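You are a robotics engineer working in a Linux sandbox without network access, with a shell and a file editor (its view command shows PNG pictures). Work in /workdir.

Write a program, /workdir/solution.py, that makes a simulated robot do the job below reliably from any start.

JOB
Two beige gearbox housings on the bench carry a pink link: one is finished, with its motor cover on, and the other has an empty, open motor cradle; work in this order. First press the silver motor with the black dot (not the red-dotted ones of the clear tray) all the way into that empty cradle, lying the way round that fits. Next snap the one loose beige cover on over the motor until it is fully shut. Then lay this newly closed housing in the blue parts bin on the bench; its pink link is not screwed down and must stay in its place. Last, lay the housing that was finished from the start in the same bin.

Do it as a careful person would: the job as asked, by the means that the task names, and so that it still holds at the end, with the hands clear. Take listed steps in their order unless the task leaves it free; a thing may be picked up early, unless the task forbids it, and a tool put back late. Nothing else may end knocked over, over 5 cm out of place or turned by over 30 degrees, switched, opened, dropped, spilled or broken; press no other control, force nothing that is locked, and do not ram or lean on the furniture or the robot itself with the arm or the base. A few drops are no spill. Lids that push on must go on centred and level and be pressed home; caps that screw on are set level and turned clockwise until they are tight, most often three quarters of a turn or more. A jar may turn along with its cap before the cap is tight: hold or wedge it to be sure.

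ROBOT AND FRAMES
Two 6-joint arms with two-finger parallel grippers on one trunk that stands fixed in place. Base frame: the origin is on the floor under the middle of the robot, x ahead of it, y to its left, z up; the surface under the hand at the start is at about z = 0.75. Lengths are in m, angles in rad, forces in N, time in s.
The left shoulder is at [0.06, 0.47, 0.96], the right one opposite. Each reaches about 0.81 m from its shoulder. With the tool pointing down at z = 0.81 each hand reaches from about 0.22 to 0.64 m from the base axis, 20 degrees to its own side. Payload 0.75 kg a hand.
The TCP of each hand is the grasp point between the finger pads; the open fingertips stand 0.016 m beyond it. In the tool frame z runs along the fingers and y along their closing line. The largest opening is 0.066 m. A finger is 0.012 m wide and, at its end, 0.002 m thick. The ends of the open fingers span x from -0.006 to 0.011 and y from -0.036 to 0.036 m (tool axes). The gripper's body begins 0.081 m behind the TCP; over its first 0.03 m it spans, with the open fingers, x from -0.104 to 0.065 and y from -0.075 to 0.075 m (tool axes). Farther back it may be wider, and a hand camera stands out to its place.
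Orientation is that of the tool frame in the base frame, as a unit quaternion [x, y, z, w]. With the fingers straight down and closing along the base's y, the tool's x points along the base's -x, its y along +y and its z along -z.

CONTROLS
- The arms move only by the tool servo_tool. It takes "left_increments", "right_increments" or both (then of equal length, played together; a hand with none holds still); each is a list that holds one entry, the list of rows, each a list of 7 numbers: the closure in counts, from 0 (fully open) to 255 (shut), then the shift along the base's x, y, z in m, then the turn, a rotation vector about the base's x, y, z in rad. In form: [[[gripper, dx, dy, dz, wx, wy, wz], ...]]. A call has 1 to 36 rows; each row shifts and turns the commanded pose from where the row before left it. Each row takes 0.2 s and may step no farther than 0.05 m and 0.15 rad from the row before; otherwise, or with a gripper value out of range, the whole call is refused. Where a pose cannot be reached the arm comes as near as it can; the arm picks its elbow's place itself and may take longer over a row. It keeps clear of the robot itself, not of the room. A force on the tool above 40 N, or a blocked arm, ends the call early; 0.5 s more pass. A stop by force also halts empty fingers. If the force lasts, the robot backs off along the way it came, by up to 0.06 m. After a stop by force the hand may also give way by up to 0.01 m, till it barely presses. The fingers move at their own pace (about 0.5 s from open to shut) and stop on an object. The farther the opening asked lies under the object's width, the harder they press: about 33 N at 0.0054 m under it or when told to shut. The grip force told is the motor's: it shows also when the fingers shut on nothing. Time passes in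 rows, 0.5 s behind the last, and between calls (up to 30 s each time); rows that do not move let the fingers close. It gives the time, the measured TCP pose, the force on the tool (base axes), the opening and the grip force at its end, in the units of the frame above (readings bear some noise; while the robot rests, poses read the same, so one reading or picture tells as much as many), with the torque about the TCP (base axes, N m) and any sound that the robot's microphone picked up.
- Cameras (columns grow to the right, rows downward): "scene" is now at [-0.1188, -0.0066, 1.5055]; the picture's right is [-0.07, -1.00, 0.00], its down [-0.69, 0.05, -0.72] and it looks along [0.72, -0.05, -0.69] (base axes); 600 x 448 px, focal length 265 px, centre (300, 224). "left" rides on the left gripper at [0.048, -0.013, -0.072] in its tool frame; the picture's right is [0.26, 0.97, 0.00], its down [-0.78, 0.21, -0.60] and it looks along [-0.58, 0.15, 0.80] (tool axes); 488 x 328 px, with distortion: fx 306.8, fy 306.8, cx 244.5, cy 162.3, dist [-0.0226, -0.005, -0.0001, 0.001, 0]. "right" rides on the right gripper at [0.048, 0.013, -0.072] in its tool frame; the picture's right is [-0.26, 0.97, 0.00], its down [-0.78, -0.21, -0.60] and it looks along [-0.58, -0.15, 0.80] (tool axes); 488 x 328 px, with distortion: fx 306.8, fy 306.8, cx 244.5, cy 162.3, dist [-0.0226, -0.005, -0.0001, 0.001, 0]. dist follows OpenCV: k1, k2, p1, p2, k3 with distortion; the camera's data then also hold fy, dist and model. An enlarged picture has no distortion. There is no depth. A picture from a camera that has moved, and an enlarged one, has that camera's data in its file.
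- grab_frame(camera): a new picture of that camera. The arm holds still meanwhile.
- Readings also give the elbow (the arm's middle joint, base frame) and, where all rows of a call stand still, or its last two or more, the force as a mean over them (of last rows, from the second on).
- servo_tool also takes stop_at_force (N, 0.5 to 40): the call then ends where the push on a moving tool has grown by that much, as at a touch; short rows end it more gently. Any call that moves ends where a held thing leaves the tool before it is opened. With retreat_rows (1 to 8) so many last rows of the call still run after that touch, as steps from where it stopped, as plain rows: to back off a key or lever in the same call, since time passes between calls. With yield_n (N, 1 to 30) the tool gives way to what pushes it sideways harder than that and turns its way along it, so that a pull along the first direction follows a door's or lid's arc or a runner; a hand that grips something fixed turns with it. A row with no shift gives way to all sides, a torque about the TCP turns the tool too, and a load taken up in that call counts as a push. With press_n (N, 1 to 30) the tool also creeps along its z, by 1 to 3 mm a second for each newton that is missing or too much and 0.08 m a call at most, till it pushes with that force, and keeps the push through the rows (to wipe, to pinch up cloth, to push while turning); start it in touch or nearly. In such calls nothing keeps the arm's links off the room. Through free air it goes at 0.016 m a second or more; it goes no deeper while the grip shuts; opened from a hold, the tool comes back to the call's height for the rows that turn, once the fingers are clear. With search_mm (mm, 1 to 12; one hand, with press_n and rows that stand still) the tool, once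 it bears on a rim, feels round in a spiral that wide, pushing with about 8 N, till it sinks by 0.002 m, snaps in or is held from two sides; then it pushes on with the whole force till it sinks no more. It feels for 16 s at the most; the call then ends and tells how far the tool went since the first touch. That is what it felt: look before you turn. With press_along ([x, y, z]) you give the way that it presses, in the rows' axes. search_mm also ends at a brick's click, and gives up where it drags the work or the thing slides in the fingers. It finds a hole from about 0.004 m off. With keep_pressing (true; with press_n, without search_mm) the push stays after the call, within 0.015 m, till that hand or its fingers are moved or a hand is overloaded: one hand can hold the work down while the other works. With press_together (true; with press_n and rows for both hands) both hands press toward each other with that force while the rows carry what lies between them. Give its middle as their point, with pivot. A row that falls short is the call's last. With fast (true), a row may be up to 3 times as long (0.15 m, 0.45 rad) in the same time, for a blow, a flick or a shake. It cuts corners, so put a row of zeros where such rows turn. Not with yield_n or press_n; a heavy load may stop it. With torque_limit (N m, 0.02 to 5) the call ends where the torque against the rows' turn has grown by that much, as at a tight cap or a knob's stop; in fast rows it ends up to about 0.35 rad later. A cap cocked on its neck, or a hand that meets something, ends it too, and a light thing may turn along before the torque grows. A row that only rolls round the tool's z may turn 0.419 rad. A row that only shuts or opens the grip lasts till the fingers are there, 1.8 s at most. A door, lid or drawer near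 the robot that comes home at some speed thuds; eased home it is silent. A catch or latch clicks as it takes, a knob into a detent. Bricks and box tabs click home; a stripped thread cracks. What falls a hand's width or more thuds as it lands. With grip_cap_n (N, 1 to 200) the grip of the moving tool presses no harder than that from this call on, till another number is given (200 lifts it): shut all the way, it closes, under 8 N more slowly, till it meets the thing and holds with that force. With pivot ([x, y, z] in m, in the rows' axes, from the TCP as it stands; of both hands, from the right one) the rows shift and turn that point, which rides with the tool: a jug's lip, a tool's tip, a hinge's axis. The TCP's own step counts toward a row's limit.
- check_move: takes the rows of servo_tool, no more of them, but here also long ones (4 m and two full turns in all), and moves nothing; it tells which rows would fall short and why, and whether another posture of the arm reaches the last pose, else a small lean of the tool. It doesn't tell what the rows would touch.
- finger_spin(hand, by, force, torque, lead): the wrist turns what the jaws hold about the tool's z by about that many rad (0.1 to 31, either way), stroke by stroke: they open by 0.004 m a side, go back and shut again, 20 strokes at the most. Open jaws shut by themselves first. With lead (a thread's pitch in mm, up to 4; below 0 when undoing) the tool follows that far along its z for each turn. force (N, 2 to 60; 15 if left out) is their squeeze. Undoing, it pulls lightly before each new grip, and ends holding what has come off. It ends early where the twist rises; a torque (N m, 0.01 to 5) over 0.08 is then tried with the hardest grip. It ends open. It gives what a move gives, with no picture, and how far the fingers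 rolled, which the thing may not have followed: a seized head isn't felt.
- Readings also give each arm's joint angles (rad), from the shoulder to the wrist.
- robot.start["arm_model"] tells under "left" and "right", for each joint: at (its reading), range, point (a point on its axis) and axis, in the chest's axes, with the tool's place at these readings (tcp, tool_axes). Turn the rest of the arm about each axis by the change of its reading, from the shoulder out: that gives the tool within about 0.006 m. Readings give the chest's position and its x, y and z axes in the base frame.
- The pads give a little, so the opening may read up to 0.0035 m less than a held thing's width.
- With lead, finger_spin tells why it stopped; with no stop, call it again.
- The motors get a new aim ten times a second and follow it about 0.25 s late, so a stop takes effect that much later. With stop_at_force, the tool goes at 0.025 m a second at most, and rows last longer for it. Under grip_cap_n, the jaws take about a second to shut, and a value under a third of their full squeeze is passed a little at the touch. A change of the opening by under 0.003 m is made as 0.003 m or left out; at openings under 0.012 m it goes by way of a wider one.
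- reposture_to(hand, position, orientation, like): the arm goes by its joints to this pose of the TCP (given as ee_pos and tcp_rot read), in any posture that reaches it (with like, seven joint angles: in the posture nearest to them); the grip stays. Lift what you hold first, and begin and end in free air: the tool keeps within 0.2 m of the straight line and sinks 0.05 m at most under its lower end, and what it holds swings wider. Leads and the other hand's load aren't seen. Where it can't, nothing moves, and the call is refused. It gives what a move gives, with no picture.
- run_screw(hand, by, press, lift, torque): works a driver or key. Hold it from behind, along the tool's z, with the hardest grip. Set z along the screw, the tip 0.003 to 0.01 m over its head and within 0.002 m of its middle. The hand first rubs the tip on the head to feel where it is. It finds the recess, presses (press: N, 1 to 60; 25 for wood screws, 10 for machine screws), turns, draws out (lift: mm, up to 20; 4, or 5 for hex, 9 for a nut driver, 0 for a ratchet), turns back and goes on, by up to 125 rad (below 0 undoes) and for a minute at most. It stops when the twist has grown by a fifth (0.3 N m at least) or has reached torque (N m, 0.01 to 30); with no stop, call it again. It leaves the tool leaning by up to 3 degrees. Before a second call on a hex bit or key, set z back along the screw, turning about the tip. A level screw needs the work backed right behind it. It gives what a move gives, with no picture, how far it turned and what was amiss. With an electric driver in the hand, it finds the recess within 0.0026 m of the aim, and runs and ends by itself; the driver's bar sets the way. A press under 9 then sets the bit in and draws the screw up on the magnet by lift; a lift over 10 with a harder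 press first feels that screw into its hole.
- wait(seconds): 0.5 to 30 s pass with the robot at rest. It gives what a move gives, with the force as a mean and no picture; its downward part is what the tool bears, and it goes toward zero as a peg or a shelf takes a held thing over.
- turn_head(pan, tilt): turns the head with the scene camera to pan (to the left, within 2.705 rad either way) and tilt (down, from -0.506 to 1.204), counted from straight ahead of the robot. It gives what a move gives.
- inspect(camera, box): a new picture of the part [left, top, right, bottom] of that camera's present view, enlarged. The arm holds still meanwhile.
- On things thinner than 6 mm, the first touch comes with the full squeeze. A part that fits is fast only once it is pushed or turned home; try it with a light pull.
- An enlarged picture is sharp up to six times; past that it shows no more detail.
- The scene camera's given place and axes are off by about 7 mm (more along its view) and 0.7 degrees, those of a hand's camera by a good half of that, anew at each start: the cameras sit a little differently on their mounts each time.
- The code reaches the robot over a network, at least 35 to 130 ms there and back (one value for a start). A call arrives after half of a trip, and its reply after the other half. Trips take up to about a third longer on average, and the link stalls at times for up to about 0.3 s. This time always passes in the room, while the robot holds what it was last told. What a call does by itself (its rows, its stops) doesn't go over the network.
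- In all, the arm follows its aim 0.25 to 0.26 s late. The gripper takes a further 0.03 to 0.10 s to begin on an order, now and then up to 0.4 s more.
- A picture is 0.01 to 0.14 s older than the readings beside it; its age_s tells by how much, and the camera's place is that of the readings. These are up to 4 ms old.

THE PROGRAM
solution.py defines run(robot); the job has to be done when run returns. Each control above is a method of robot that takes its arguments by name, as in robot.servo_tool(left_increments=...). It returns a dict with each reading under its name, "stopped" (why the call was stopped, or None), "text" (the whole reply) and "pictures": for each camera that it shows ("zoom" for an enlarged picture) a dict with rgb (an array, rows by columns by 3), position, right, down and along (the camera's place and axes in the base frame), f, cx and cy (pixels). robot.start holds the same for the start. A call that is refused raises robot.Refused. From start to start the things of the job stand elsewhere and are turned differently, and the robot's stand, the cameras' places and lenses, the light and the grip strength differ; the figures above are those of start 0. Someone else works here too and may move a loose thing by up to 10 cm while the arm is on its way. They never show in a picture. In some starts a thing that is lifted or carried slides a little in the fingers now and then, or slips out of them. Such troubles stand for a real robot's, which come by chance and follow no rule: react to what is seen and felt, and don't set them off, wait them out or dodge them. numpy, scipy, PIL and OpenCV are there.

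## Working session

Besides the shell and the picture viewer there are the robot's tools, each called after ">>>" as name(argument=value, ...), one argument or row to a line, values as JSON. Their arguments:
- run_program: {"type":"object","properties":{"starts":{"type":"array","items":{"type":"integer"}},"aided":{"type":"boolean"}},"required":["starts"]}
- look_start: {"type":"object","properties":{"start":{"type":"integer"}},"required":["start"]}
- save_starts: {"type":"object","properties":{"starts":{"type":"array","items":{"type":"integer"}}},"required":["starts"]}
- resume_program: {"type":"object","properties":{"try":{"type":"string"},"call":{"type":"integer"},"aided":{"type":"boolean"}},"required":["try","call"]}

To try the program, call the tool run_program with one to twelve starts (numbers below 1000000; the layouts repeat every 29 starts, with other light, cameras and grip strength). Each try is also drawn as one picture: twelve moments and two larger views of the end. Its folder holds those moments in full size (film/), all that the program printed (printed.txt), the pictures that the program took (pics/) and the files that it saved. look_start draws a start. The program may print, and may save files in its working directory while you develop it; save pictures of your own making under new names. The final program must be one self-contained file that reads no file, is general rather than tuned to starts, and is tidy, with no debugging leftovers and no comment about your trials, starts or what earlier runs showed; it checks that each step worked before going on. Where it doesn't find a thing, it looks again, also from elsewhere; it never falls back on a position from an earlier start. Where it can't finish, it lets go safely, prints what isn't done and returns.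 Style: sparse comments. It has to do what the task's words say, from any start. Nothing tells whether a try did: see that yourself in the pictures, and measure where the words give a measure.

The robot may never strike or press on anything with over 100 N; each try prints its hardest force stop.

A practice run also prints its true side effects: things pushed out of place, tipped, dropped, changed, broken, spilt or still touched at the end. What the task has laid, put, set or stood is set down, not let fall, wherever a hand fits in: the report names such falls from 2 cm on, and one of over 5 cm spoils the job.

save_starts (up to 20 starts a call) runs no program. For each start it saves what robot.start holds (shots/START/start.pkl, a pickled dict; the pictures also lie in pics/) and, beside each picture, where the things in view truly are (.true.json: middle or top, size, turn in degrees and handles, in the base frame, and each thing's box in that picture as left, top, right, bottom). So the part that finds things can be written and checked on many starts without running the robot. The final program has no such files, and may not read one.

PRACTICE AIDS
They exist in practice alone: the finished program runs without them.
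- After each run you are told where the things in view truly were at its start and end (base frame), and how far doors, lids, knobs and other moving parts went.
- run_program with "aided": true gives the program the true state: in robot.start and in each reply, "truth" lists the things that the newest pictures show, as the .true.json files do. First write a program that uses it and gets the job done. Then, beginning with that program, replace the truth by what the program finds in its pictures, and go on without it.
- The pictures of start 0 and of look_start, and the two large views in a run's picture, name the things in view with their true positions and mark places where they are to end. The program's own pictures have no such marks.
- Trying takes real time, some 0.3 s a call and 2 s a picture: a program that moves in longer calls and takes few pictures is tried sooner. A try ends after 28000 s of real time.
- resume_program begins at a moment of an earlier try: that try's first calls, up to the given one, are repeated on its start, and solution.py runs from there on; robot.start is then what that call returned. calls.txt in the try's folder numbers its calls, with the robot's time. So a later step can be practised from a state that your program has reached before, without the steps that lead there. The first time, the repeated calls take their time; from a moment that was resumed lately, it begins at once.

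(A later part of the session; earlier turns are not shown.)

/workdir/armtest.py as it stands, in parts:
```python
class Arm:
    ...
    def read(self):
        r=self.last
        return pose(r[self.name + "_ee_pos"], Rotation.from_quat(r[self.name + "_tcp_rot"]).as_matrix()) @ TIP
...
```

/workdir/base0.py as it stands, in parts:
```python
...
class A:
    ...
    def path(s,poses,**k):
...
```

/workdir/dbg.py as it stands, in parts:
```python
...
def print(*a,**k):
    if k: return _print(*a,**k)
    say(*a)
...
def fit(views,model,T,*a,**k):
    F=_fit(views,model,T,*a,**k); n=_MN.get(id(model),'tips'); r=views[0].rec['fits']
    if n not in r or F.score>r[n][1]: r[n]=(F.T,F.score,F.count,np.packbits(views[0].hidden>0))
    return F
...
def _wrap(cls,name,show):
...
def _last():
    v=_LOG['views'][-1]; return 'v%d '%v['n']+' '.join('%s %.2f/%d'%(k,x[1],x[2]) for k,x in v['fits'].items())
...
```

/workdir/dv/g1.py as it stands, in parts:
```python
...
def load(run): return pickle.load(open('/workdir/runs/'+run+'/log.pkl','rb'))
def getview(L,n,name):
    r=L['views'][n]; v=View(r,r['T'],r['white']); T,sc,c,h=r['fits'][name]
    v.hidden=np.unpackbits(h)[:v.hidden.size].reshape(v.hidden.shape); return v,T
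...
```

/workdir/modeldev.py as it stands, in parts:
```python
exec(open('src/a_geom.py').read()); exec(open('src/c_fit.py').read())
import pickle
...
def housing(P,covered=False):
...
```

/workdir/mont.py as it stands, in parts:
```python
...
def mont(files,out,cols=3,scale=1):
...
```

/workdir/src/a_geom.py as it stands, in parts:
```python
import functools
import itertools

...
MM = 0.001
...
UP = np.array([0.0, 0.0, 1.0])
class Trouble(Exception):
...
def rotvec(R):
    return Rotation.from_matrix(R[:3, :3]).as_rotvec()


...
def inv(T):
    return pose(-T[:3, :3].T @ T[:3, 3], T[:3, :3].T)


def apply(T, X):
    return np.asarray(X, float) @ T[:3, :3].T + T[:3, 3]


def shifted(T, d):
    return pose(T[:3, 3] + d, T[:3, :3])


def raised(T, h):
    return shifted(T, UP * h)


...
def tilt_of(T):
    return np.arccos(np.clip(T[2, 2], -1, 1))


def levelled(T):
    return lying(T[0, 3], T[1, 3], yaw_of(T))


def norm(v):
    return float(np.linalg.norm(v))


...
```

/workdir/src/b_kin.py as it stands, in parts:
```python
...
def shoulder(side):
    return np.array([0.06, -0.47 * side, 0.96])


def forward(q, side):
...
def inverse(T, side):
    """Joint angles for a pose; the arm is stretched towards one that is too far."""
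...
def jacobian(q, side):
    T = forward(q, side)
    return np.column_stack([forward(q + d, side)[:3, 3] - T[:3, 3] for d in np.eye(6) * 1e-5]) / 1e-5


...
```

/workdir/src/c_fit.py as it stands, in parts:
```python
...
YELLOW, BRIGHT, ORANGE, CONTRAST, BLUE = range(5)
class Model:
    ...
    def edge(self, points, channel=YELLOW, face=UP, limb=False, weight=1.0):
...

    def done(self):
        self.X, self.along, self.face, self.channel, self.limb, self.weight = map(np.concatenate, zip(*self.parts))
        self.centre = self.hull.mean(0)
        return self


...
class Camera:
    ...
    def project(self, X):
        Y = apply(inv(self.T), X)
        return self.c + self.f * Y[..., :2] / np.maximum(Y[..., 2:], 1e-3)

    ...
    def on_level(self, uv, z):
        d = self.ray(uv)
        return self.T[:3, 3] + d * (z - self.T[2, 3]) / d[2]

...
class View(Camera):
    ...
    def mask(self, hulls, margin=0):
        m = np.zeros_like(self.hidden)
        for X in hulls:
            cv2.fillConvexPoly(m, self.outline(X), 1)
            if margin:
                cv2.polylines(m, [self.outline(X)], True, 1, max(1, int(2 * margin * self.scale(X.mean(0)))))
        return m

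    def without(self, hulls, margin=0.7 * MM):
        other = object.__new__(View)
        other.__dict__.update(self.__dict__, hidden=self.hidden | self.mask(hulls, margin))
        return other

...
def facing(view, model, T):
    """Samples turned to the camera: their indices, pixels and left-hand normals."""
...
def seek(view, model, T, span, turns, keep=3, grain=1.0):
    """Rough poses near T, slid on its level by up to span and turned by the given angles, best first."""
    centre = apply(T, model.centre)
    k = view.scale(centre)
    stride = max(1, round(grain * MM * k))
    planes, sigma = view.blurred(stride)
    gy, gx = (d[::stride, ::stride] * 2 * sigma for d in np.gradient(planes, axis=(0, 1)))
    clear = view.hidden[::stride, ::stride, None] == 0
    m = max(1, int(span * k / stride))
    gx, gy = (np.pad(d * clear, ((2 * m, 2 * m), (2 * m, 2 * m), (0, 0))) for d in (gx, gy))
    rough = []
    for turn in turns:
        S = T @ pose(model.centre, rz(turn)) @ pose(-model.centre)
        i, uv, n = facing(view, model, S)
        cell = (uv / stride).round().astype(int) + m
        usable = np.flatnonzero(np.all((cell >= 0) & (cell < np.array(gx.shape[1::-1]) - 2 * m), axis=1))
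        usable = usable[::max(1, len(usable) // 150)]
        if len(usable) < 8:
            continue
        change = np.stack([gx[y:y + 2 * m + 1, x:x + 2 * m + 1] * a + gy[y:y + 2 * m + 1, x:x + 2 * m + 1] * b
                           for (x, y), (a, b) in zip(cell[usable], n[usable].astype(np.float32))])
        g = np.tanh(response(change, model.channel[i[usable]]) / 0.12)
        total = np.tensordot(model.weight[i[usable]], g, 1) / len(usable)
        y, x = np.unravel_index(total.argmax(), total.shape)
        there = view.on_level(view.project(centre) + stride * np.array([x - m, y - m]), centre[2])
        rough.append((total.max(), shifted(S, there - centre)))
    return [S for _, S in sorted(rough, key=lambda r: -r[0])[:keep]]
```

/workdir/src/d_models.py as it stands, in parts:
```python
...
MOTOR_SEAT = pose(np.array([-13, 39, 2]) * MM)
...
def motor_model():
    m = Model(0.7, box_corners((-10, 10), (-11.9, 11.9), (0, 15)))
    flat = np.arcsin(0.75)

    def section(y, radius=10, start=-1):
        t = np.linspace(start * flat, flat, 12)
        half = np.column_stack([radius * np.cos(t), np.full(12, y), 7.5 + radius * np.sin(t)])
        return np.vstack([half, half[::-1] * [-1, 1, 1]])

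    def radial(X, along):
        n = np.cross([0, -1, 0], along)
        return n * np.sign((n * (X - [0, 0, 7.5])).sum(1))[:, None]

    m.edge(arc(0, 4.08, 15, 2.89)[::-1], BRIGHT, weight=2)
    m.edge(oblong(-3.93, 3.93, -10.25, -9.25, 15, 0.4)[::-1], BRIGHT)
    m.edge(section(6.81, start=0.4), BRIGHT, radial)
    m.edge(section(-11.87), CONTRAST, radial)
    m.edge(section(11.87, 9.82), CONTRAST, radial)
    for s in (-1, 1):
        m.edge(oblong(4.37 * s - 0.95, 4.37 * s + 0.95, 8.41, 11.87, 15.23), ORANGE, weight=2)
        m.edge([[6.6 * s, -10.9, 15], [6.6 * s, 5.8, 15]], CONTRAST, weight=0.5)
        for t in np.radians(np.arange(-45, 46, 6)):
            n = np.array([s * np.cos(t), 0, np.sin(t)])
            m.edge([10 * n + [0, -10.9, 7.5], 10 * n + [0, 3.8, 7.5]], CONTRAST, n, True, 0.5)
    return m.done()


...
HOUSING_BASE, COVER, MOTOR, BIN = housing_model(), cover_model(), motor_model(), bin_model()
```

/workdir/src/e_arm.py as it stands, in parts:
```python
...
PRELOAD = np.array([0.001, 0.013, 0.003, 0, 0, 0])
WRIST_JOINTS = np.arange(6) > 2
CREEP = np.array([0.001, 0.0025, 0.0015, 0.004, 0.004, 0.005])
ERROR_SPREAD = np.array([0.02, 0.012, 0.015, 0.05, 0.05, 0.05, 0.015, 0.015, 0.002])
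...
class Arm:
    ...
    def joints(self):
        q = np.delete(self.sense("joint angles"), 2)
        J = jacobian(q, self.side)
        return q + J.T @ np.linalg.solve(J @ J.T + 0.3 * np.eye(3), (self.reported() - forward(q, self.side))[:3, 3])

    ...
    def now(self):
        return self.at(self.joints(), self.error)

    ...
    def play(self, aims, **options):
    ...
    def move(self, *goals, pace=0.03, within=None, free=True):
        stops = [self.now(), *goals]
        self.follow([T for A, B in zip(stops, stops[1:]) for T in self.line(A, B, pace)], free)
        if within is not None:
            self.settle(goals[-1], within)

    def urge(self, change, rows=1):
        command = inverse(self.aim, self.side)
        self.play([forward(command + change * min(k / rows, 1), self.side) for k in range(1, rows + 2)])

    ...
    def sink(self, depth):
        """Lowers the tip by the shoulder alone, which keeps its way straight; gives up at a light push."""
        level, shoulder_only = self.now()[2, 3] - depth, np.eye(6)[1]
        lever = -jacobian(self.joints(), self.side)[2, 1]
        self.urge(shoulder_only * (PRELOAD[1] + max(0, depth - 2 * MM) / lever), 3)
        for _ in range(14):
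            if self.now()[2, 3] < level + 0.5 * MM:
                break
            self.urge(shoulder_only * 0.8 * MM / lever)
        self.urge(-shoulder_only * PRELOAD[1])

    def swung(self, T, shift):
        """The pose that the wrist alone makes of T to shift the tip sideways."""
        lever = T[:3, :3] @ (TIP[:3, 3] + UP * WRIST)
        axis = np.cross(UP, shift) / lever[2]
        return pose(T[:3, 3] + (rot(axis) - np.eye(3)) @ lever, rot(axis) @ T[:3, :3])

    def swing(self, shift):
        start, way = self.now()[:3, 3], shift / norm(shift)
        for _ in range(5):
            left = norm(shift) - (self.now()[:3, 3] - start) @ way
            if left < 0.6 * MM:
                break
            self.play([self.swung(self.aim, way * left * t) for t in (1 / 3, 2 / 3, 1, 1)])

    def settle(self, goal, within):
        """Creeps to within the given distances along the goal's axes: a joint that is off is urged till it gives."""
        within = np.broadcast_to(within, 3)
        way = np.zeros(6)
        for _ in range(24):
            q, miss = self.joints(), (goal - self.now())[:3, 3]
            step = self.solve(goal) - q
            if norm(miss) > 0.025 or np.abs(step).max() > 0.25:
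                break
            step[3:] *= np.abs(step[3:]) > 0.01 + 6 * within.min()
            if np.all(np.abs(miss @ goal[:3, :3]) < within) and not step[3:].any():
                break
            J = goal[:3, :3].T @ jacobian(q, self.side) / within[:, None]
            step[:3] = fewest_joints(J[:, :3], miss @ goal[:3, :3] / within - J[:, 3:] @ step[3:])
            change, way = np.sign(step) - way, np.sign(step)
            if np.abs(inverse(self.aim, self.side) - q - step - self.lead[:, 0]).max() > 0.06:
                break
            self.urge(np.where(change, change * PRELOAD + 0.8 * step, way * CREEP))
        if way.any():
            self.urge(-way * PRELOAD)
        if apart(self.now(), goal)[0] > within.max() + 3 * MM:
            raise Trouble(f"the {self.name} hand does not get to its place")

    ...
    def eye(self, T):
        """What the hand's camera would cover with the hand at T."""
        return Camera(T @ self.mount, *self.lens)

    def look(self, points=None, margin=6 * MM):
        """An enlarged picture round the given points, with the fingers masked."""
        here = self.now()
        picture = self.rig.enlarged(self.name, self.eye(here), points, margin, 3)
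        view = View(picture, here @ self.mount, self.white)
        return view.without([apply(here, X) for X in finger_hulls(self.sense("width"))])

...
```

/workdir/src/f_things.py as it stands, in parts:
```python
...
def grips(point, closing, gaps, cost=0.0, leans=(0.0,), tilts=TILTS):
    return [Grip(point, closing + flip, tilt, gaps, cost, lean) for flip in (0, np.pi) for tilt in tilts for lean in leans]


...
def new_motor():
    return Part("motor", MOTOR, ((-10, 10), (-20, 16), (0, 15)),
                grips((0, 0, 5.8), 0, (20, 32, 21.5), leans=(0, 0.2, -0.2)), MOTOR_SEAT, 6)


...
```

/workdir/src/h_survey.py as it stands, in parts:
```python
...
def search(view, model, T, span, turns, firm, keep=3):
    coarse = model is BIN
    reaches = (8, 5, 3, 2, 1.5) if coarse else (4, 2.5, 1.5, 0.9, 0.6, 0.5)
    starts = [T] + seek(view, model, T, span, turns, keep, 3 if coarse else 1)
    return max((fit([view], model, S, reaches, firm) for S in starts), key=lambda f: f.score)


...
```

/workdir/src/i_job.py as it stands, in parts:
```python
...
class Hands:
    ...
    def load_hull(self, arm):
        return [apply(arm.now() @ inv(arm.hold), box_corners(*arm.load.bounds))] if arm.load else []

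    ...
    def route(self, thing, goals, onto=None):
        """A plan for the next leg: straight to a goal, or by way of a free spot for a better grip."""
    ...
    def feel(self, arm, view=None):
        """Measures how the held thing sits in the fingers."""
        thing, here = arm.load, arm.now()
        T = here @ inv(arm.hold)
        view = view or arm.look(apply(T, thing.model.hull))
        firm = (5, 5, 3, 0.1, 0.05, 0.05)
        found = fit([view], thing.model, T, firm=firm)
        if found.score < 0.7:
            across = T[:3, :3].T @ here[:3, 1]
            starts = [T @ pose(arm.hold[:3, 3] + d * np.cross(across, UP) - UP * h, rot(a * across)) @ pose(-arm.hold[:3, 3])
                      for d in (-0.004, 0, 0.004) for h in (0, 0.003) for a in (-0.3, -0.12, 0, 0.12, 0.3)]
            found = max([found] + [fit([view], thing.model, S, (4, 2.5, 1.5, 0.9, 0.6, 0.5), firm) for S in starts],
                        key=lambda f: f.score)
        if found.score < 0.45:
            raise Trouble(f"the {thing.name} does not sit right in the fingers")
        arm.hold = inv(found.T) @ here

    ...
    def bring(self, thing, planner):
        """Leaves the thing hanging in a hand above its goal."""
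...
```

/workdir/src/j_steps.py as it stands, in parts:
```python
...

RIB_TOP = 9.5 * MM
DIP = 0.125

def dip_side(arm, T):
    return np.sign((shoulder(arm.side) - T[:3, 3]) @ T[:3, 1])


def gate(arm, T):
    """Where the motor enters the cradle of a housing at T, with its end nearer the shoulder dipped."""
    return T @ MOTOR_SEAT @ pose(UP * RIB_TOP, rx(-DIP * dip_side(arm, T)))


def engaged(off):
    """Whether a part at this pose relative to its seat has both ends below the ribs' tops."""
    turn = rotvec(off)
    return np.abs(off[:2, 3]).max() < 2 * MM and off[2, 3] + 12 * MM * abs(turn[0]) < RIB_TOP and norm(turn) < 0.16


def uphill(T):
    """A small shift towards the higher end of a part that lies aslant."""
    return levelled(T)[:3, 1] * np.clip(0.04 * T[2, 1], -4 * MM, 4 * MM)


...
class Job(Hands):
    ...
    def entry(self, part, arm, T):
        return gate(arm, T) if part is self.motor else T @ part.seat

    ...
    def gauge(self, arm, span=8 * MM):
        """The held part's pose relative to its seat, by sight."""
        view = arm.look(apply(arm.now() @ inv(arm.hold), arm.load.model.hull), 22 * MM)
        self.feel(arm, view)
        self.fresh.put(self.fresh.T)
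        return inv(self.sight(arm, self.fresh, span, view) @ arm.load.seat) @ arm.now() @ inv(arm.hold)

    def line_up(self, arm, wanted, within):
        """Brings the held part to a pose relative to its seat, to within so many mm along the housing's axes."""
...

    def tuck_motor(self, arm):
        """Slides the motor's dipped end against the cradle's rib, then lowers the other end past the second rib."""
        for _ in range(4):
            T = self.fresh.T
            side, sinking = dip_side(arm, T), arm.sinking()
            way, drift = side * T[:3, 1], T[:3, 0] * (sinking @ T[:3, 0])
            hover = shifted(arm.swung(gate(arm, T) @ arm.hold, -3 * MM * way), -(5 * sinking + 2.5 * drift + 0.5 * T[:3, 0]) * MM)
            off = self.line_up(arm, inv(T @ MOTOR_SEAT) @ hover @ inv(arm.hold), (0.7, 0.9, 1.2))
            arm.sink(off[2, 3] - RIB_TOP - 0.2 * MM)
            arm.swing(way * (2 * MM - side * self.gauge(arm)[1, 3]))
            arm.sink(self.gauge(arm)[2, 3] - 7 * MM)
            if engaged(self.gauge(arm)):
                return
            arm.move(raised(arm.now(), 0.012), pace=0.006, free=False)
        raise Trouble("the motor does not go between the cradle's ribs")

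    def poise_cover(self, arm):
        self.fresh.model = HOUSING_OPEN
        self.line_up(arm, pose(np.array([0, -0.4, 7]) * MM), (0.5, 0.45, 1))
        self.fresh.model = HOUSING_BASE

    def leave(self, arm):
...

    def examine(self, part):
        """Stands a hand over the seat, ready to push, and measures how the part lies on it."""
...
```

View /workdir/v/a.png

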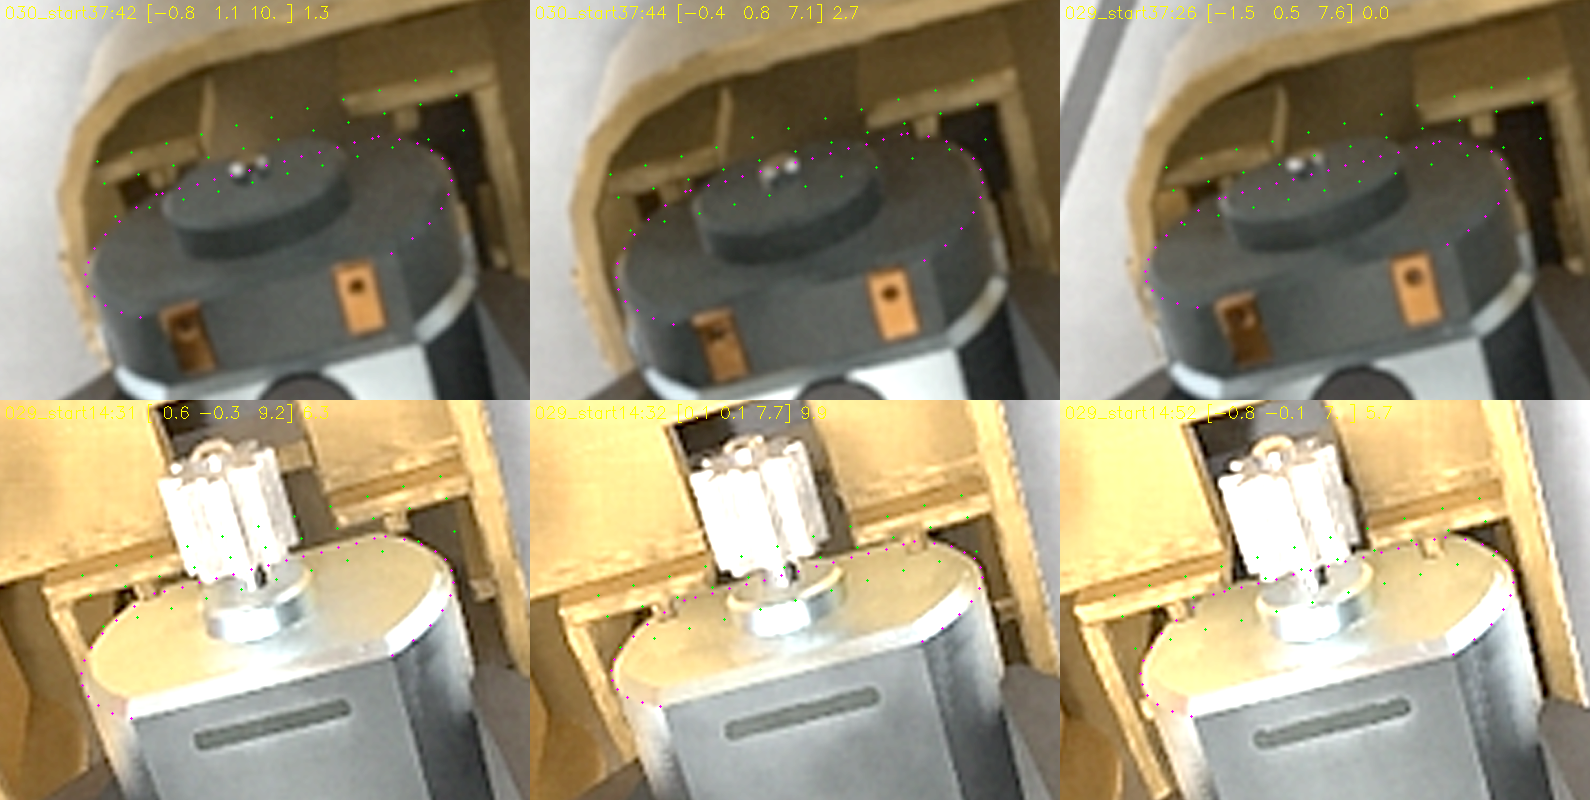

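```bash
cd /workdir && cat > dv/g4.py <<'E'
import sys,copy; sys.path.insert(0,'/workdir')
from dv.g1 import *
def scaled(k):
    m=copy.copy(MOTOR); m.X=MOTOR.X*k; return m
cases={'land':['030_start37:42','030_start37:43'],'rear contact':['030_start37:44','029_start37:25','029_start37:36','029_start37:49','029_start51:32','029_start51:33'],
'front contact':['029_start14:31','029_start14:36','029_start14:51','029_start14:52'],'stuck':['029_start14:32','029_start14:37'],
'resting':['029_start14:53','029_start51:34'],'snapped':['029_start14:54','029_start51:35'],'bench':['029_start37:20','029_start37:21']}
for run in ('028_start1','028_start3','028_start5','028_start14','027_start1','027_start3','026_start3','025_start1'):
    for l in open('/workdir/runs/'+run+'/log.txt'):
        if 'examine motor' in l and 'snapped=True' in l: cases['snapped'].append(run+':'+l.split('True v')[1].split()[0])
C={}
for tag,lst in cases.items():
  for a in lst:
    run,n=a.split(':'); n=int(n); L=C.setdefault(run,load(run)) if run not in C else C[run]
    v,M=getview(L,n,'MOTOR'); f=L['views'][n]['fits']; S=f['HOUSING_OPEN'][0]@MOTOR_SEAT if 'HOUSING_OPEN' in f else levelled(M)
    out='%-13s %-15s cam%+d '%(tag,a,np.sign(apply(inv(M),v.T[:3,3])[1]))
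    for k in (1,1.008,1.014):
        F=fit([v],scaled(k),M,(1.5,0.9,0.6,0.5),(5,5,3,0.1,0.05,0.05)); o=inv(S)@F.T
        out+=' | %s %.1f %.2f'%((o[:3,3]*1e3).round(1),np.degrees(rotvec(o)[0]),F.score)
    print(out)
E
python3 dv/g4.py
```

```text
land          030_start37:42  cam+1  | [-0.8  1.1 10. ] 1.2 0.86 | [-0.8  0.9  9.4] 1.4 0.87 | [-0.9  0.8  9. ] 1.6 0.86
land          030_start37:43  cam+1  | [-0.8  1.   9.7] 2.1 0.87 | [-0.9  0.7  9. ] 2.1 0.88 | [-0.9  0.5  8.5] 2.3 0.89
rear contact  030_start37:44  cam+1  | [-0.4  0.8  7. ] 2.6 0.86 | [-0.5  0.4  6.2] 2.7 0.87 | [-0.5  0.4  6. ] 3.0 0.88
rear contact  029_start37:25  cam+1  | [-1.8  0.9 10.3] -4.9 0.82 | [-1.9  0.6  9.6] -4.7 0.82 | [-1.9  0.4  9.1] -4.5 0.82
rear contact  029_start37:36  cam+1  | [-1.1  0.7  9.6] -5.0 0.84 | [-1.2  0.5  8.9] -4.8 0.84 | [-1.2  0.3  8.4] -4.7 0.84
rear contact  029_start37:49  cam+1  | [-2.1  0.7 10.2] -4.5 0.83 | [-2.1  0.5  9.6] -4.3 0.83 | [-2.2  0.3  9. ] -4.2 0.84
rear contact  029_start51:32  cam-1  | [-0.1 -0.5  9.1] -6.9 0.95 | [ 0.  -0.2  8.4] -6.9 0.93 | [0.1 0.1 7.9] -6.9 0.94
rear contact  029_start51:33  cam-1  | [-0.8 -0.3  7.5] -8.5 0.92 | [-0.8 -0.1  6.9] -8.7 0.92 | [-0.7  0.   6.5] -8.9 0.91
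front contact 029_start14:31  cam-1  | [ 0.6 -0.3  9.2] 6.3 0.95 | [0.7 0.1 8.5] 6.3 0.96 | [0.8 0.4 8.1] 6.1 0.95
front contact 029_start14:36  cam-1  | [ 0.4 -0.4  8.7] 6.2 0.94 | [ 0.5 -0.   8. ] 6.2 0.95 | [0.5 0.2 7.5] 6.1 0.95
front contact 029_start14:51  cam-1  | [-1.1 -0.3  8.8] 5.7 0.94 | [-1.   0.1  8.2] 5.6 0.94 | [-0.9  0.3  7.7] 5.5 0.94
front contact 029_start14:52  cam-1  | [-0.8 -0.1  6.9] 5.7 0.97 | [-0.7  0.3  6.3] 5.6 0.97 | [-0.6  0.6  5.7] 5.6 0.97
stuck         029_start14:32  cam-1  | [0.1 0.2 7.6] 10.1 0.95 | [0.2 0.6 7. ] 10.0 0.95 | [0.3 1.  6.5] 9.9 0.95
stuck         029_start14:37  cam-1  | [1.1 0.4 7.4] 9.6 0.93 | [1.2 0.7 6.7] 9.3 0.93 | [1.3 0.8 6.3] 9.1 0.94
resting       029_start14:53  cam-1  | [-0.2 -0.5  1.9] -0.5 0.92 | [-0.1 -0.1  1. ] -0.6 0.91 | [-0.   0.2  0.3] -0.7 0.92
resting       029_start51:34  cam-1  | [-0.3 -0.7  2.5] -0.6 0.89 | [-0.2 -0.4  1.6] -0.6 0.90 | [-0.1 -0.1  0.9] -0.7 0.88
snapped       029_start14:54  cam-1  | [-0.2 -0.6  0.9] -0.8 0.91 | [-0.1 -0.2 -0.1] -0.8 0.91 | [ 0.   0.  -0.8] -0.9 0.91
snapped       029_start51:35  cam-1  | [-0.2 -0.8  1.3] -0.7 0.86 | [-0.1 -0.5  0.3] -0.9 0.86 | [-0.  -0.2 -0.3] -0.9 0.86
snapped       028_start3:32   cam-1  | [-0.2 -0.6  1. ] -0.4 0.88 | [-0.1 -0.2  0. ] -0.5 0.88 | [-0.1  0.  -0.7] -0.6 0.88
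snapped       028_start5:42   cam+1  | [0.  0.4 0.3] 0.1 0.88 | [-0.   0.2 -0.6] 0.3 0.88 | [-0.1  0.1 -1.3] 0.5 0.88
bench         029_start37:20  cam+1  | [0.  0.2 1.5] 0.3 0.92 | [0.  0.  0.6] 0.7 0.92 | [ 0.  -0.2 -0. ] 0.8 0.92
bench         029_start37:21  cam+1  | [0.  0.2 1.7] 1.1 0.82 | [-0.1 -0.   0.7] 1.2 0.81 | [-0.1 -0.2  0.1] 1.3 0.81
```

```bash
cd /workdir && cat > dv/g5.py <<'E'
import sys; sys.path.insert(0,'/workdir')
from dv.g1 import *
ims=[]
for a in sys.argv[1:]:
    run,n=a.split(':'); n=int(n); L=load(run); v,M=getview(L,n,'COVER')
    uv=v.project(apply(M,COVER.hull)); c=(uv.min(0)+uv.max(0))/2; W,Hh=780,520; k=W/np.ptp(uv[:,0])/1.1
    A=np.array([[k,0,W/2-k*c[0]],[0,k,Hh/2-k*c[1]]])
    im=cv2.warpAffine(np.ascontiguousarray(L['views'][n]['rgb'][:,:,::-1]),A,(W,Hh),flags=cv2.INTER_CUBIC)
    im=(255*np.clip(im/255*1.4,0,1)**0.9).astype(np.uint8)
    i,p,_=facing(v,COVER,M)
    for p in p@A[:,:2].T+A[:,2]: cv2.circle(im,tuple(np.round(p).astype(int)),1,(255,0,255),-1)
    ims.append(im)
mont(ims,'/workdir/v/a.png',2,1)
E
python3 dv/g5.py 029_start14:57 029_start51:45
```

```text
(no output)
```

View /workdir/v/a.png

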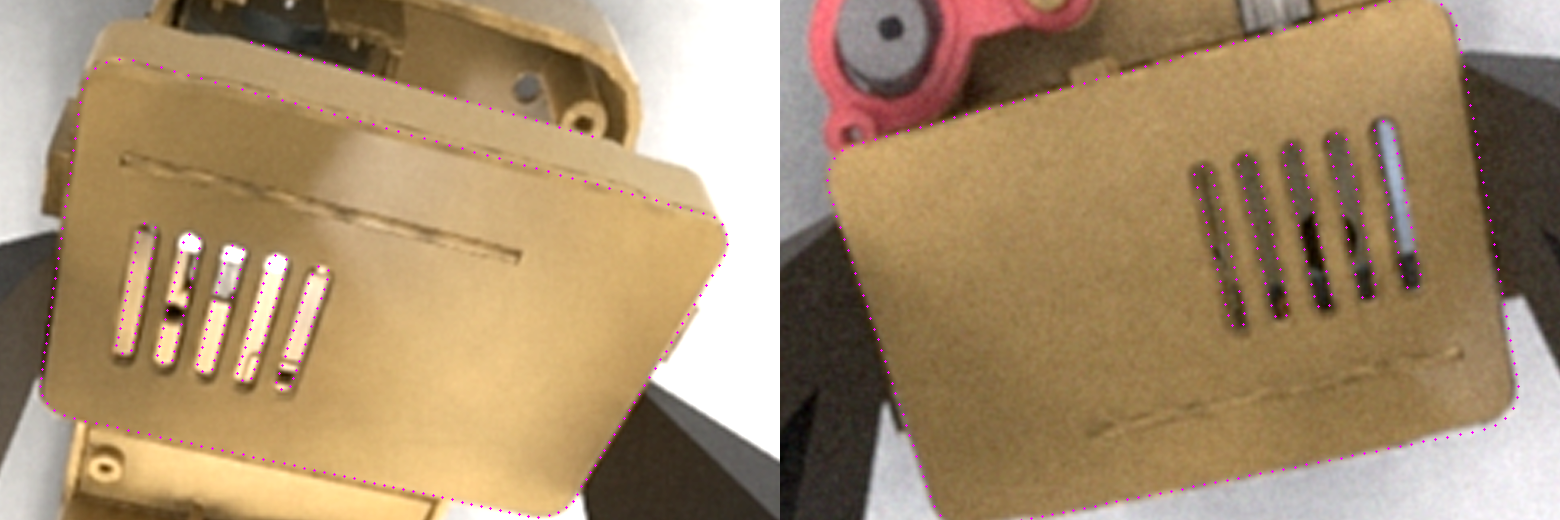

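```bash
cd /workdir && python3 - <<'E'
import re
def sub(f,a,b,n=1):
    s=open('src/'+f).read(); assert s.count(a)>=1,(f,a); open('src/'+f,'w').write(s.replace(a,b,n))
sub('a_geom.py','import functools\n','import copy\nimport functools\n')
sub('c_fit.py','''    def done(self):
        self.X, self.along, self.face, self.channel, self.limb, self.weight = map(np.concatenate, zip(*self.parts))
        self.centre = self.hull.mean(0)
        return self
''','''    def done(self, scale=1.0):
        self.X, self.along, self.face, self.channel, self.limb, self.weight = map(np.concatenate, zip(*self.parts))
        self.X, self.centre = scale * self.X, self.hull.mean(0)
        return self

    def unsigned(self):
        """The same edges, for any background."""
        other = copy.copy(self)
        other.channel = np.full_like(self.channel, CONTRAST)
        return other
''')
sub('c_fit.py','''        other = object.__new__(View)
        other.__dict__.update(self.__dict__, hidden=self.hidden | self.mask(hulls, margin))
''','''        other = copy.copy(self)
        other.hidden = self.hidden | self.mask(hulls, margin)
''')
sub('c_fit.py','''        y, x = np.unravel_index(total.argmax(), total.shape)
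        there = view.on_level(view.project(centre) + stride * np.array([x - m, y - m]), centre[2])
        rough.append((total.max(), shifted(S, there - centre)))
''','''        peaks = np.argwhere(total == cv2.dilate(total, np.ones((3, 3))))
        for y, x in sorted(peaks, key=lambda p: -total[p[0], p[1]])[:max(1, keep // len(turns))]:
            there = view.on_level(view.project(centre) + stride * np.array([x - m, y - m]), centre[2])
            rough.append((total[y, x], shifted(S, there - centre)))
''')
sub('d_models.py','''            m.edge([10 * n + [0, -10.9, 7.5], 10 * n + [0, 3.8, 7.5]], CONTRAST, n, True, 0.5)
    return m.done()''','''            m.edge([10 * n + [0, -10.9, 7.5], 10 * n + [0, 3.8, 7.5]], CONTRAST, n, True, 0.5)
    return m.done(1.01)''')
sub('e_arm.py','''            if left < 0.6 * MM:
                break
            self.play([self.swung(self.aim, way * left * t) for t in (1 / 3, 2 / 3, 1, 1)])
''','''            if left < 0.4 * MM:
                break
            self.play([self.swung(self.aim, way * left * t) for t in (0.5, 1, 1)])

    def sweep(self, shifts):
        """One unbroken move through the given shifts of the tip: sideways by the wrist, downward by the shoulder."""
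        here, sinking, lever = self.now(), self.sinking(), -jacobian(self.joints(), self.side)[2, 1]
        aims, depth = [], 0
        for shift in shifts:
            depth = max(depth, (self.swung(here, shift) - here)[2, 3] - shift[2])
            lowered = depth / lever + PRELOAD[1] * min(1, depth / (0.6 * MM))
            aims.append(forward(inverse(self.swung(self.aim, shift - depth * sinking), self.side) + lowered * SHOULDER, self.side))
        self.play(aims + aims[-1:])
        self.urge(-PRELOAD * SHOULDER)
''')
sub('e_arm.py','''        level, shoulder_only = self.now()[2, 3] - depth, np.eye(6)[1]
        lever = -jacobian(self.joints(), self.side)[2, 1]
        self.urge(shoulder_only * (PRELOAD[1] + max(0, depth - 2 * MM) / lever), 3)
        for _ in range(14):
            if self.now()[2, 3] < level + 0.5 * MM:
                break
            self.urge(shoulder_only * 0.8 * MM / lever)
        self.urge(-shoulder_only * PRELOAD[1])
''','''        level, lever = self.now()[2, 3] - depth, -jacobian(self.joints(), self.side)[2, 1]
        self.urge(SHOULDER * (PRELOAD + max(0, depth - 2 * MM) / lever), 3)
        for _ in range(14):
            if self.now()[2, 3] < level + 0.5 * MM:
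                break
            self.urge(SHOULDER * 0.8 * MM / lever)
        self.urge(-SHOULDER * PRELOAD)
''')
sub('e_arm.py','WRIST_JOINTS = np.arange(6) > 2\n','SHOULDER, WRIST_JOINTS = np.arange(6) == 1, np.arange(6) > 2\n')
sub('e_arm.py','''        way = np.zeros(6)
        for _ in range(24):
''','''        way, slack = np.zeros(6), 1
        for _ in range(28):
''')
sub('e_arm.py','''            step[3:] *= np.abs(step[3:]) > 0.01 + 6 * within.min()
            if np.all(np.abs(miss @ goal[:3, :3]) < within) and not step[3:].any():
                break
''','''            step[3:] *= np.abs(step[3:]) > slack * (0.01 + 6 * within.min())
            if np.all(np.abs(miss @ goal[:3, :3]) < slack * within) and not step[3:].any():
                if not way.any():
                    break
                self.urge(-way * PRELOAD)
                way, slack = np.zeros(6), 1.6
                continue
''')
sub('e_arm.py','change, way = np.sign(step) - way, np.sign(step)','change, way, slack = np.sign(step) - way, np.sign(step), 1')
sub('f_things.py','''                grips((0, 0, 5.8), 0, (20, 32, 21.5), leans=(0, 0.2, -0.2)), MOTOR_SEAT, 6)''','''                grips((0, 0, 6.4), 0, (20, 32, 21.5), leans=(0, 0.2, -0.2)), MOTOR_SEAT, 6)''')
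sub('i_job.py','''            found = max([found] + [fit([view], thing.model, S, (4, 2.5, 1.5, 0.9, 0.6, 0.5), firm) for S in starts],
                        key=lambda f: f.score)
''','''            found = max([found, fit([view], thing.model.unsigned(), T, firm=firm)]
                        + [fit([view], thing.model, S, (4, 2.5, 1.5, 0.9, 0.6, 0.5), firm) for S in starts], key=lambda f: f.score)
''')
s=open('src/j_steps.py').read()
a=s.index('    def tuck_motor'); b=s.index('    def poise_cover')
s=s[:a]+'''    def centred(self, arm, within):
        """The held part's pose relative to its seat, after the wrist has brought it into the middle across the housing."""
        off = self.gauge(arm)
        for _ in range(3):
            if abs(off[0, 3]) < within:
                break
            arm.swing(-off[0, 3] * self.fresh.T[:3, 0])
            off = self.gauge(arm)
        return off

    def draw_out(self, arm):
        """Lifts the held part off the housing. If the housing comes along, it lowers both again and returns False."""
        H, T = arm.now(), self.fresh.T
        arm.move(raised(H, 8 * MM), pace=0.004, free=False)
        arm.settle(raised(H, 8 * MM), np.array([5, 5, 2]) * MM)
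        view = arm.look(apply(T @ arm.load.seat, arm.load.model.hull), 30 * MM).without(self.load_hull(arm))
        found = max((search(view, self.fresh.model, S, 8 * MM, [0], (20, 20, 3, 0.1, 0.1, 0.5))
                     for S in (T, arm.now() @ inv(H) @ T)), key=lambda f: f.score)
        if (found.T @ arm.load.seat - T @ arm.load.seat)[2, 3] < 3.5 * MM:
            return True
        arm.move(H, pace=0.004, free=False)
        return False

    def tuck_motor(self, arm):
        """The motor's dipped end pushes the housing along by the cradle's ribs, while its other end sinks past the ribs opposite."""
        for _ in range(5):
            T = self.fresh.T
            side, sinking = dip_side(arm, T), arm.sinking()
            drift = T[:3, 0] * (sinking @ T[:3, 0])
            hover = shifted(arm.swung(gate(arm, T) @ arm.hold, -4 * MM * side * T[:3, 1]), -(5 * sinking + 2.5 * drift) * MM)
            off = self.line_up(arm, inv(T @ MOTOR_SEAT) @ hover @ inv(arm.hold), (0.9, 0.9, 1.2))
            arm.sink(off[2, 3] - RIB_TOP)
            off = self.centred(arm, 0.6 * MM)
            for _ in range(3):
                if not ready(off, side):
                    break
                arm.sweep(tucking(off, side) @ self.fresh.T[:3, :3].T)
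                off = self.gauge(arm)
                if engaged(off):
                    self.centred(arm, 0.8 * MM)
                    return
            if not self.draw_out(arm):
                return
        raise Trouble("the motor does not go between the cradle's ribs")

'''+s[b:]
a=s.index('def engaged'); b=s.index('def uphill')
s=s[:a]+'''def ends(off):
    """The heights of the lower and the higher end of a part at this pose relative to its seat."""
    return off[2, 3] + np.array([-12, 12]) * MM * abs(off[2, 1])


def ready(off, side):
    """Whether the motor's dipped end lies within the cradle and its other end is not caught on the ribs."""
    low, high = ends(off)
    gap = -side * off[1, 3]
    return low < RIB_TOP + 0.5 * MM * np.sign(gap - 2 * MM) and gap > -0.9 * MM and (
        high > RIB_TOP + 0.3 * MM or gap < 1 * MM and tilt_of(off) < DIP + 0.02)


def tucking(off, side):
    """Shifts, along the housing's axes, that bring the dipped end to its ribs, push on and meanwhile go down.

    The push is in line with the housing's middle, so that the housing does not turn."""
    heading = np.array([-0.24, 0.97, 0]) if side > 0 else np.array([0.37, -0.93, 0])
    closed = np.array([0, side * MM - off[1, 3], min(0, RIB_TOP - off[2, 3])])
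    pushed = closed + heading * np.clip(200 * MM * (tilt_of(off) - 0.085), 1 * MM, 6 * MM)
    sunk = pushed + 6 * MM * heading + UP * (TUCKED - off[2, 3] - pushed[2])
    return np.vstack([np.linspace(A, B, int(norm(B - A) / (1.2 * MM)) + 2)[1:]
                      for A, B in ((np.zeros(3), closed), (closed, pushed), (pushed, sunk))])


def engaged(off):
    """Whether a part at this pose relative to its seat has both ends below the ribs' tops."""
    return np.abs(off[:2, 3]).max() < 2 * MM and ends(off)[1] < RIB_TOP - 1.2 * MM and norm(rotvec(off)) < 0.13


'''+s[b:]
s=s.replace('RIB_TOP = 9.5 * MM\nDIP = 0.125','RIB_TOP, TUCKED = 9.4 * MM, 6 * MM\nDIP = 0.115')
open('src/j_steps.py','w').write(s)
E
cat > exp7.py <<'E'

_wrap(Job,'draw_out',lambda s,r,arm:f'{r} {_last()}')
_wrap(Arm,'sweep',lambda s,r,sh:f'{sh[-1]*1e3} n={len(sh)}')
def _probe(self):
    part=self.motor
    arm,_=self.bring(part,lambda: self.route(part,lambda arm:[self.entry(part,arm,self.fresh.T)],self.fresh))
    for k in range(5):
        print('=====',k,'side',dip_side(arm,self.fresh.T),'hand tilt %.1f'%np.degrees(np.pi-tilt_of(arm.now())),'sinking',arm.sinking()@self.fresh.T[:3,:3])
        self.tuck_motor(arm)
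        if k==4 or not self.draw_out(arm): break
    self.leave(arm); self.examine(part)
    raise SystemExit
Job.seat_motor=_probe
_run2=run
def run(robot):
    try: _run2(robot)
    except SystemExit: pass
E
./mk.sh dbg.py exp7.py
```

```text
1838 solution.py
```

>>> run_program(
  starts=[37,14,3,5],
)

```text
start 37: the program ran to its end; ended at 107 s after 58 calls; force stops 0; side effects: suspect motor is still touched; picture: runs/031_start37/film.png
truly, at the start (base frame, m): black-dotted motor middle [0.29, -0.114, 0.757], turned 8.0 degrees; motor cradle of the housing with a loose link top [0.31, -0.258, 0.752], turned 130.0 degrees; housing with a loose link middle [0.328, -0.223, 0.761], turned 130.0 degrees; pin bin top [0.57, -0.06, 0.754], turned 90.0 degrees; closed motor housing middle [0.283, 0.198, 0.761], turned -27.0 degrees; motor cover middle [0.42, 0.05, 0.756], turned 90.0 degrees; crank link middle [0.302, 0.206, 0.767], turned -27.0 degrees; motor cover middle [0.299, 0.236, 0.767], turned -27.0 degrees; toy motor middle [0.285, 0.237, 0.759], turned -27.0 degrees; crank link middle [0.306, -0.223, 0.767], turned 130.0 degrees; bare housing middle [0.561, 0.196, 0.761], turned 81.0 degrees; pin bin middle [0.57, -0.06, 0.787], turned 90.0 degrees; reject dish middle [0.54, -0.215, 0.762], turned 90.0 degrees; screw tray middle [0.615, 0.325, 0.758], turned 93.0 degrees; marker pen middle [0.61, -0.22, 0.759], turned 102.0 degrees
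truly, at the end (base frame, m): black-dotted motor middle [0.312, -0.256, 0.77], turned 130.0 degrees; motor cradle of the housing with a loose link top [0.31, -0.258, 0.752], turned 130.0 degrees; housing with a loose link middle [0.328, -0.223, 0.761], turned 130.0 degrees; pin bin top [0.57, -0.06, 0.754], turned 90.0 degrees; closed motor housing middle [0.283, 0.198, 0.761], turned -27.0 degrees; crank link middle [0.306, -0.223, 0.767], turned 130.0 degrees; reject dish middle [0.54, -0.215, 0.762], turned 90.0 degrees; motor cover middle [0.299, 0.236, 0.767], turned -27.0 degrees; toy motor middle [0.285, 0.237, 0.759], turned -27.0 degrees; marker pen middle [0.61, -0.22, 0.759], turned 102.0 degrees; bare housing middle [0.559, 0.447, 0.761], turned 94.0 degrees; crank link middle [0.302, 0.206, 0.767], turned -27.0 degrees; bare housing middle [0.564, 0.515, 0.761], turned 87.0 degrees; pin bin middle [0.57, -0.06, 0.787], turned 90.0 degrees; motor cover middle [0.42, 0.05, 0.756], turned 90.0 degrees; parts scale middle [0.595, -0.42, 0.759], turned 90.0 degrees
EXC TypeError: The numpy boolean negative, the `-` operator, is not supported, use the `~` operator or the logical_not function instead.

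start 14: the program ran to its end; ended at 140 s after 70 calls; force stops 0; side effects: suspect motor is still touched; picture: runs/031_start14/film.png
truly, at the start (base frame, m): black-dotted motor middle [0.406, -0.051, 0.757], turned -70.0 degrees; motor cradle of the housing with a loose link top [0.262, -0.051, 0.752], turned 18.0 degrees; housing with a loose link middle [0.288, -0.08, 0.761], turned 18.0 degrees; pin bin top [0.573, 0.022, 0.754], turned 179.0 degrees; closed motor housing middle [0.344, 0.238, 0.761], turned -97.0 degrees; motor cover middle [0.385, 0.236, 0.767], turned -97.0 degrees; crank link middle [0.358, 0.223, 0.767], turned -97.0 degrees; washer-head screw middle [0.359, 0.233, 0.766], turned -97.0 degrees; toy motor middle [0.381, 0.249, 0.759], turned -97.0 degrees; motor cover middle [0.42, 0.1, 0.756], turned 90.0 degrees; bare housing middle [0.561, 0.246, 0.761], turned 81.0 degrees; reject dish middle [0.54, -0.165, 0.762], turned 90.0 degrees; pin bin middle [0.573, 0.022, 0.787], turned 179.0 degrees; marker pen middle [0.61, -0.17, 0.759], turned 102.0 degrees; screw tray middle [0.615, 0.375, 0.758], turned 93.0 degrees; bare housing middle [0.559, 0.497, 0.761], turned 94.0 degrees
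truly, at the end (base frame, m): black-dotted motor middle [0.262, -0.048, 0.769], turned 18.0 degrees; motor cradle of the housing with a loose link top [0.262, -0.051, 0.752], turned 18.0 degrees; housing with a loose link middle [0.288, -0.08, 0.761], turned 18.0 degrees; pin bin top [0.573, 0.022, 0.754], turned 179.0 degrees; closed motor housing middle [0.344, 0.238, 0.761], turned -97.0 degrees; crank link middle [0.296, -0.06, 0.767], turned 18.0 degrees; motor cover middle [0.42, 0.1, 0.756], turned 90.0 degrees; crank link middle [0.358, 0.223, 0.767], turned -97.0 degrees; washer-head screw middle [0.359, 0.233, 0.766], turned -97.0 degrees; toy motor middle [0.381, 0.249, 0.759], turned -97.0 degrees; motor cover middle [0.385, 0.236, 0.767], turned -97.0 degrees; reject dish middle [0.54, -0.165, 0.762], turned 90.0 degrees; pin bin middle [0.573, 0.022, 0.787], turned 179.0 degrees; bare housing middle [0.559, 0.497, 0.761], turned 94.0 degrees; bare housing middle [0.564, 0.565, 0.761], turned 87.0 degrees; marker pen middle [0.61, -0.17, 0.759], turned 102.0 degrees
EXC TypeError: The numpy boolean negative, the `-` operator, is not supported, use the `~` operator or the logical_not function instead.

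start 3: the program ran to its end; ended at 151 s after 90 calls; force stops 0; side effects: suspect motor is still touched; picture: runs/031_start3/film.png
truly, at the start (base frame, m): black-dotted motor middle [0.428, -0.084, 0.757], turned -148.0 degrees; motor cradle of the housing with a loose link top [0.339, -0.127, 0.752], turned -11.0 degrees; housing with a loose link middle [0.348, -0.165, 0.761], turned -11.0 degrees; pin bin top [0.57, -0.06, 0.754], turned 90.0 degrees; closed motor housing middle [0.292, 0.073, 0.761], turned 27.0 degrees; motor cover middle [0.27, 0.109, 0.767], turned 27.0 degrees; washer-head screw middle [0.288, 0.089, 0.766], turned 27.0 degrees; crank link middle [0.296, 0.094, 0.767], turned 27.0 degrees; toy motor middle [0.261, 0.098, 0.759], turned 27.0 degrees; crank link middle [0.364, -0.152, 0.767], turned -11.0 degrees; motor cover middle [0.42, 0.05, 0.756], turned 90.0 degrees; reject dish middle [0.54, -0.215, 0.762], turned 90.0 degrees; pin bin middle [0.57, -0.06, 0.787], turned 90.0 degrees; bare housing middle [0.561, 0.196, 0.761], turned 81.0 degrees; marker pen middle [0.61, -0.22, 0.759], turned 102.0 degrees
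truly, at the end (base frame, m): black-dotted motor middle [0.342, -0.124, 0.769], turned -11.0 degrees; motor cradle of the housing with a loose link top [0.339, -0.127, 0.752], turned -11.0 degrees; housing with a loose link middle [0.348, -0.165, 0.761], turned -11.0 degrees; pin bin top [0.57, -0.06, 0.754], turned 90.0 degrees; closed motor housing middle [0.292, 0.073, 0.761], turned 27.0 degrees; crank link middle [0.364, -0.152, 0.767], turned -11.0 degrees; motor cover middle [0.42, 0.05, 0.756], turned 90.0 degrees; washer-head screw middle [0.288, 0.089, 0.766], turned 27.0 degrees; crank link middle [0.296, 0.094, 0.767], turned 27.0 degrees; toy motor middle [0.261, 0.098, 0.759], turned 27.0 degrees; pin bin middle [0.57, -0.06, 0.787], turned 90.0 degrees; motor cover middle [0.27, 0.109, 0.767], turned 27.0 degrees; marker pen middle [0.61, -0.22, 0.759], turned 102.0 degrees; bare housing middle [0.559, 0.448, 0.761], turned 94.0 degrees; bare housing middle [0.564, 0.515, 0.761], turned 87.0 degrees; toy motor middle [0.725, -0.168, 0.772], turned 92.0 degrees
truly, parts that move: parts scale tare button slides from 0 (shut) to 2 (open) mm: -0 at the start, -0 to -0 on the way, -0 at the end
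EXC TypeError: The numpy boolean negative, the `-` operator, is not supported, use the `~` operator or the logical_not function instead.

start 5: the program ran to its end; ended at 119 s after 68 calls; force stops 0; side effects: suspect motor is still touched; picture: runs/031_start5/film.png
truly, at the start (base frame, m): black-dotted motor middle [0.321, 0.016, 0.757], turned 16.0 degrees; motor cradle of the housing with a loose link top [0.299, -0.184, 0.752], turned -132.0 degrees; housing with a loose link middle [0.262, -0.172, 0.761], turned -132.0 degrees; pin bin top [0.555, 0.052, 0.754], turned -169.0 degrees; closed motor housing middle [0.278, 0.245, 0.761], turned -62.0 degrees; motor cover middle [0.42, 0.1, 0.756], turned 90.0 degrees; motor cover middle [0.314, 0.267, 0.767], turned -62.0 degrees; pin bin middle [0.555, 0.052, 0.787], turned -169.0 degrees; bare housing middle [0.561, 0.246, 0.761], turned 81.0 degrees; crank link middle [0.265, -0.193, 0.767], turned -132.0 degrees; screw tray middle [0.615, 0.375, 0.758], turned 93.0 degrees; reject dish middle [0.54, -0.165, 0.762], turned 90.0 degrees; marker pen middle [0.61, -0.17, 0.759], turned 102.0 degrees; bare housing middle [0.559, 0.497, 0.761], turned 94.0 degrees
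truly, at the end (base frame, m): black-dotted motor middle [0.299, -0.179, 0.77], turned -133.0 degrees; motor cradle of the housing with a loose link top [0.299, -0.184, 0.752], turned -132.0 degrees; housing with a loose link middle [0.262, -0.172, 0.761], turned -132.0 degrees; pin bin top [0.555, 0.052, 0.754], turned -169.0 degrees; closed motor housing middle [0.278, 0.245, 0.761], turned -62.0 degrees; crank link middle [0.265, -0.193, 0.767], turned -132.0 degrees; reject dish middle [0.54, -0.165, 0.762], turned 90.0 degrees; motor cover middle [0.314, 0.267, 0.767], turned -62.0 degrees; motor cover middle [0.42, 0.1, 0.756], turned 90.0 degrees; marker pen middle [0.61, -0.17, 0.759], turned 102.0 degrees; bare housing middle [0.559, 0.497, 0.761], turned 94.0 degrees; bare housing middle [0.564, 0.565, 0.761], turned 87.0 degrees; pin bin middle [0.555, 0.052, 0.787], turned -169.0 degrees; parts scale middle [0.595, -0.37, 0.759], turned 90.0 degrees; screw tray middle [0.615, 0.375, 0.758], turned 93.0 degrees; bare housing middle [0.561, 0.246, 0.761], turned 81.0 degrees
EXC TypeError: The numpy boolean negative, the `-` operator, is not supported, use the `~` operator or the logical_not function instead.
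```

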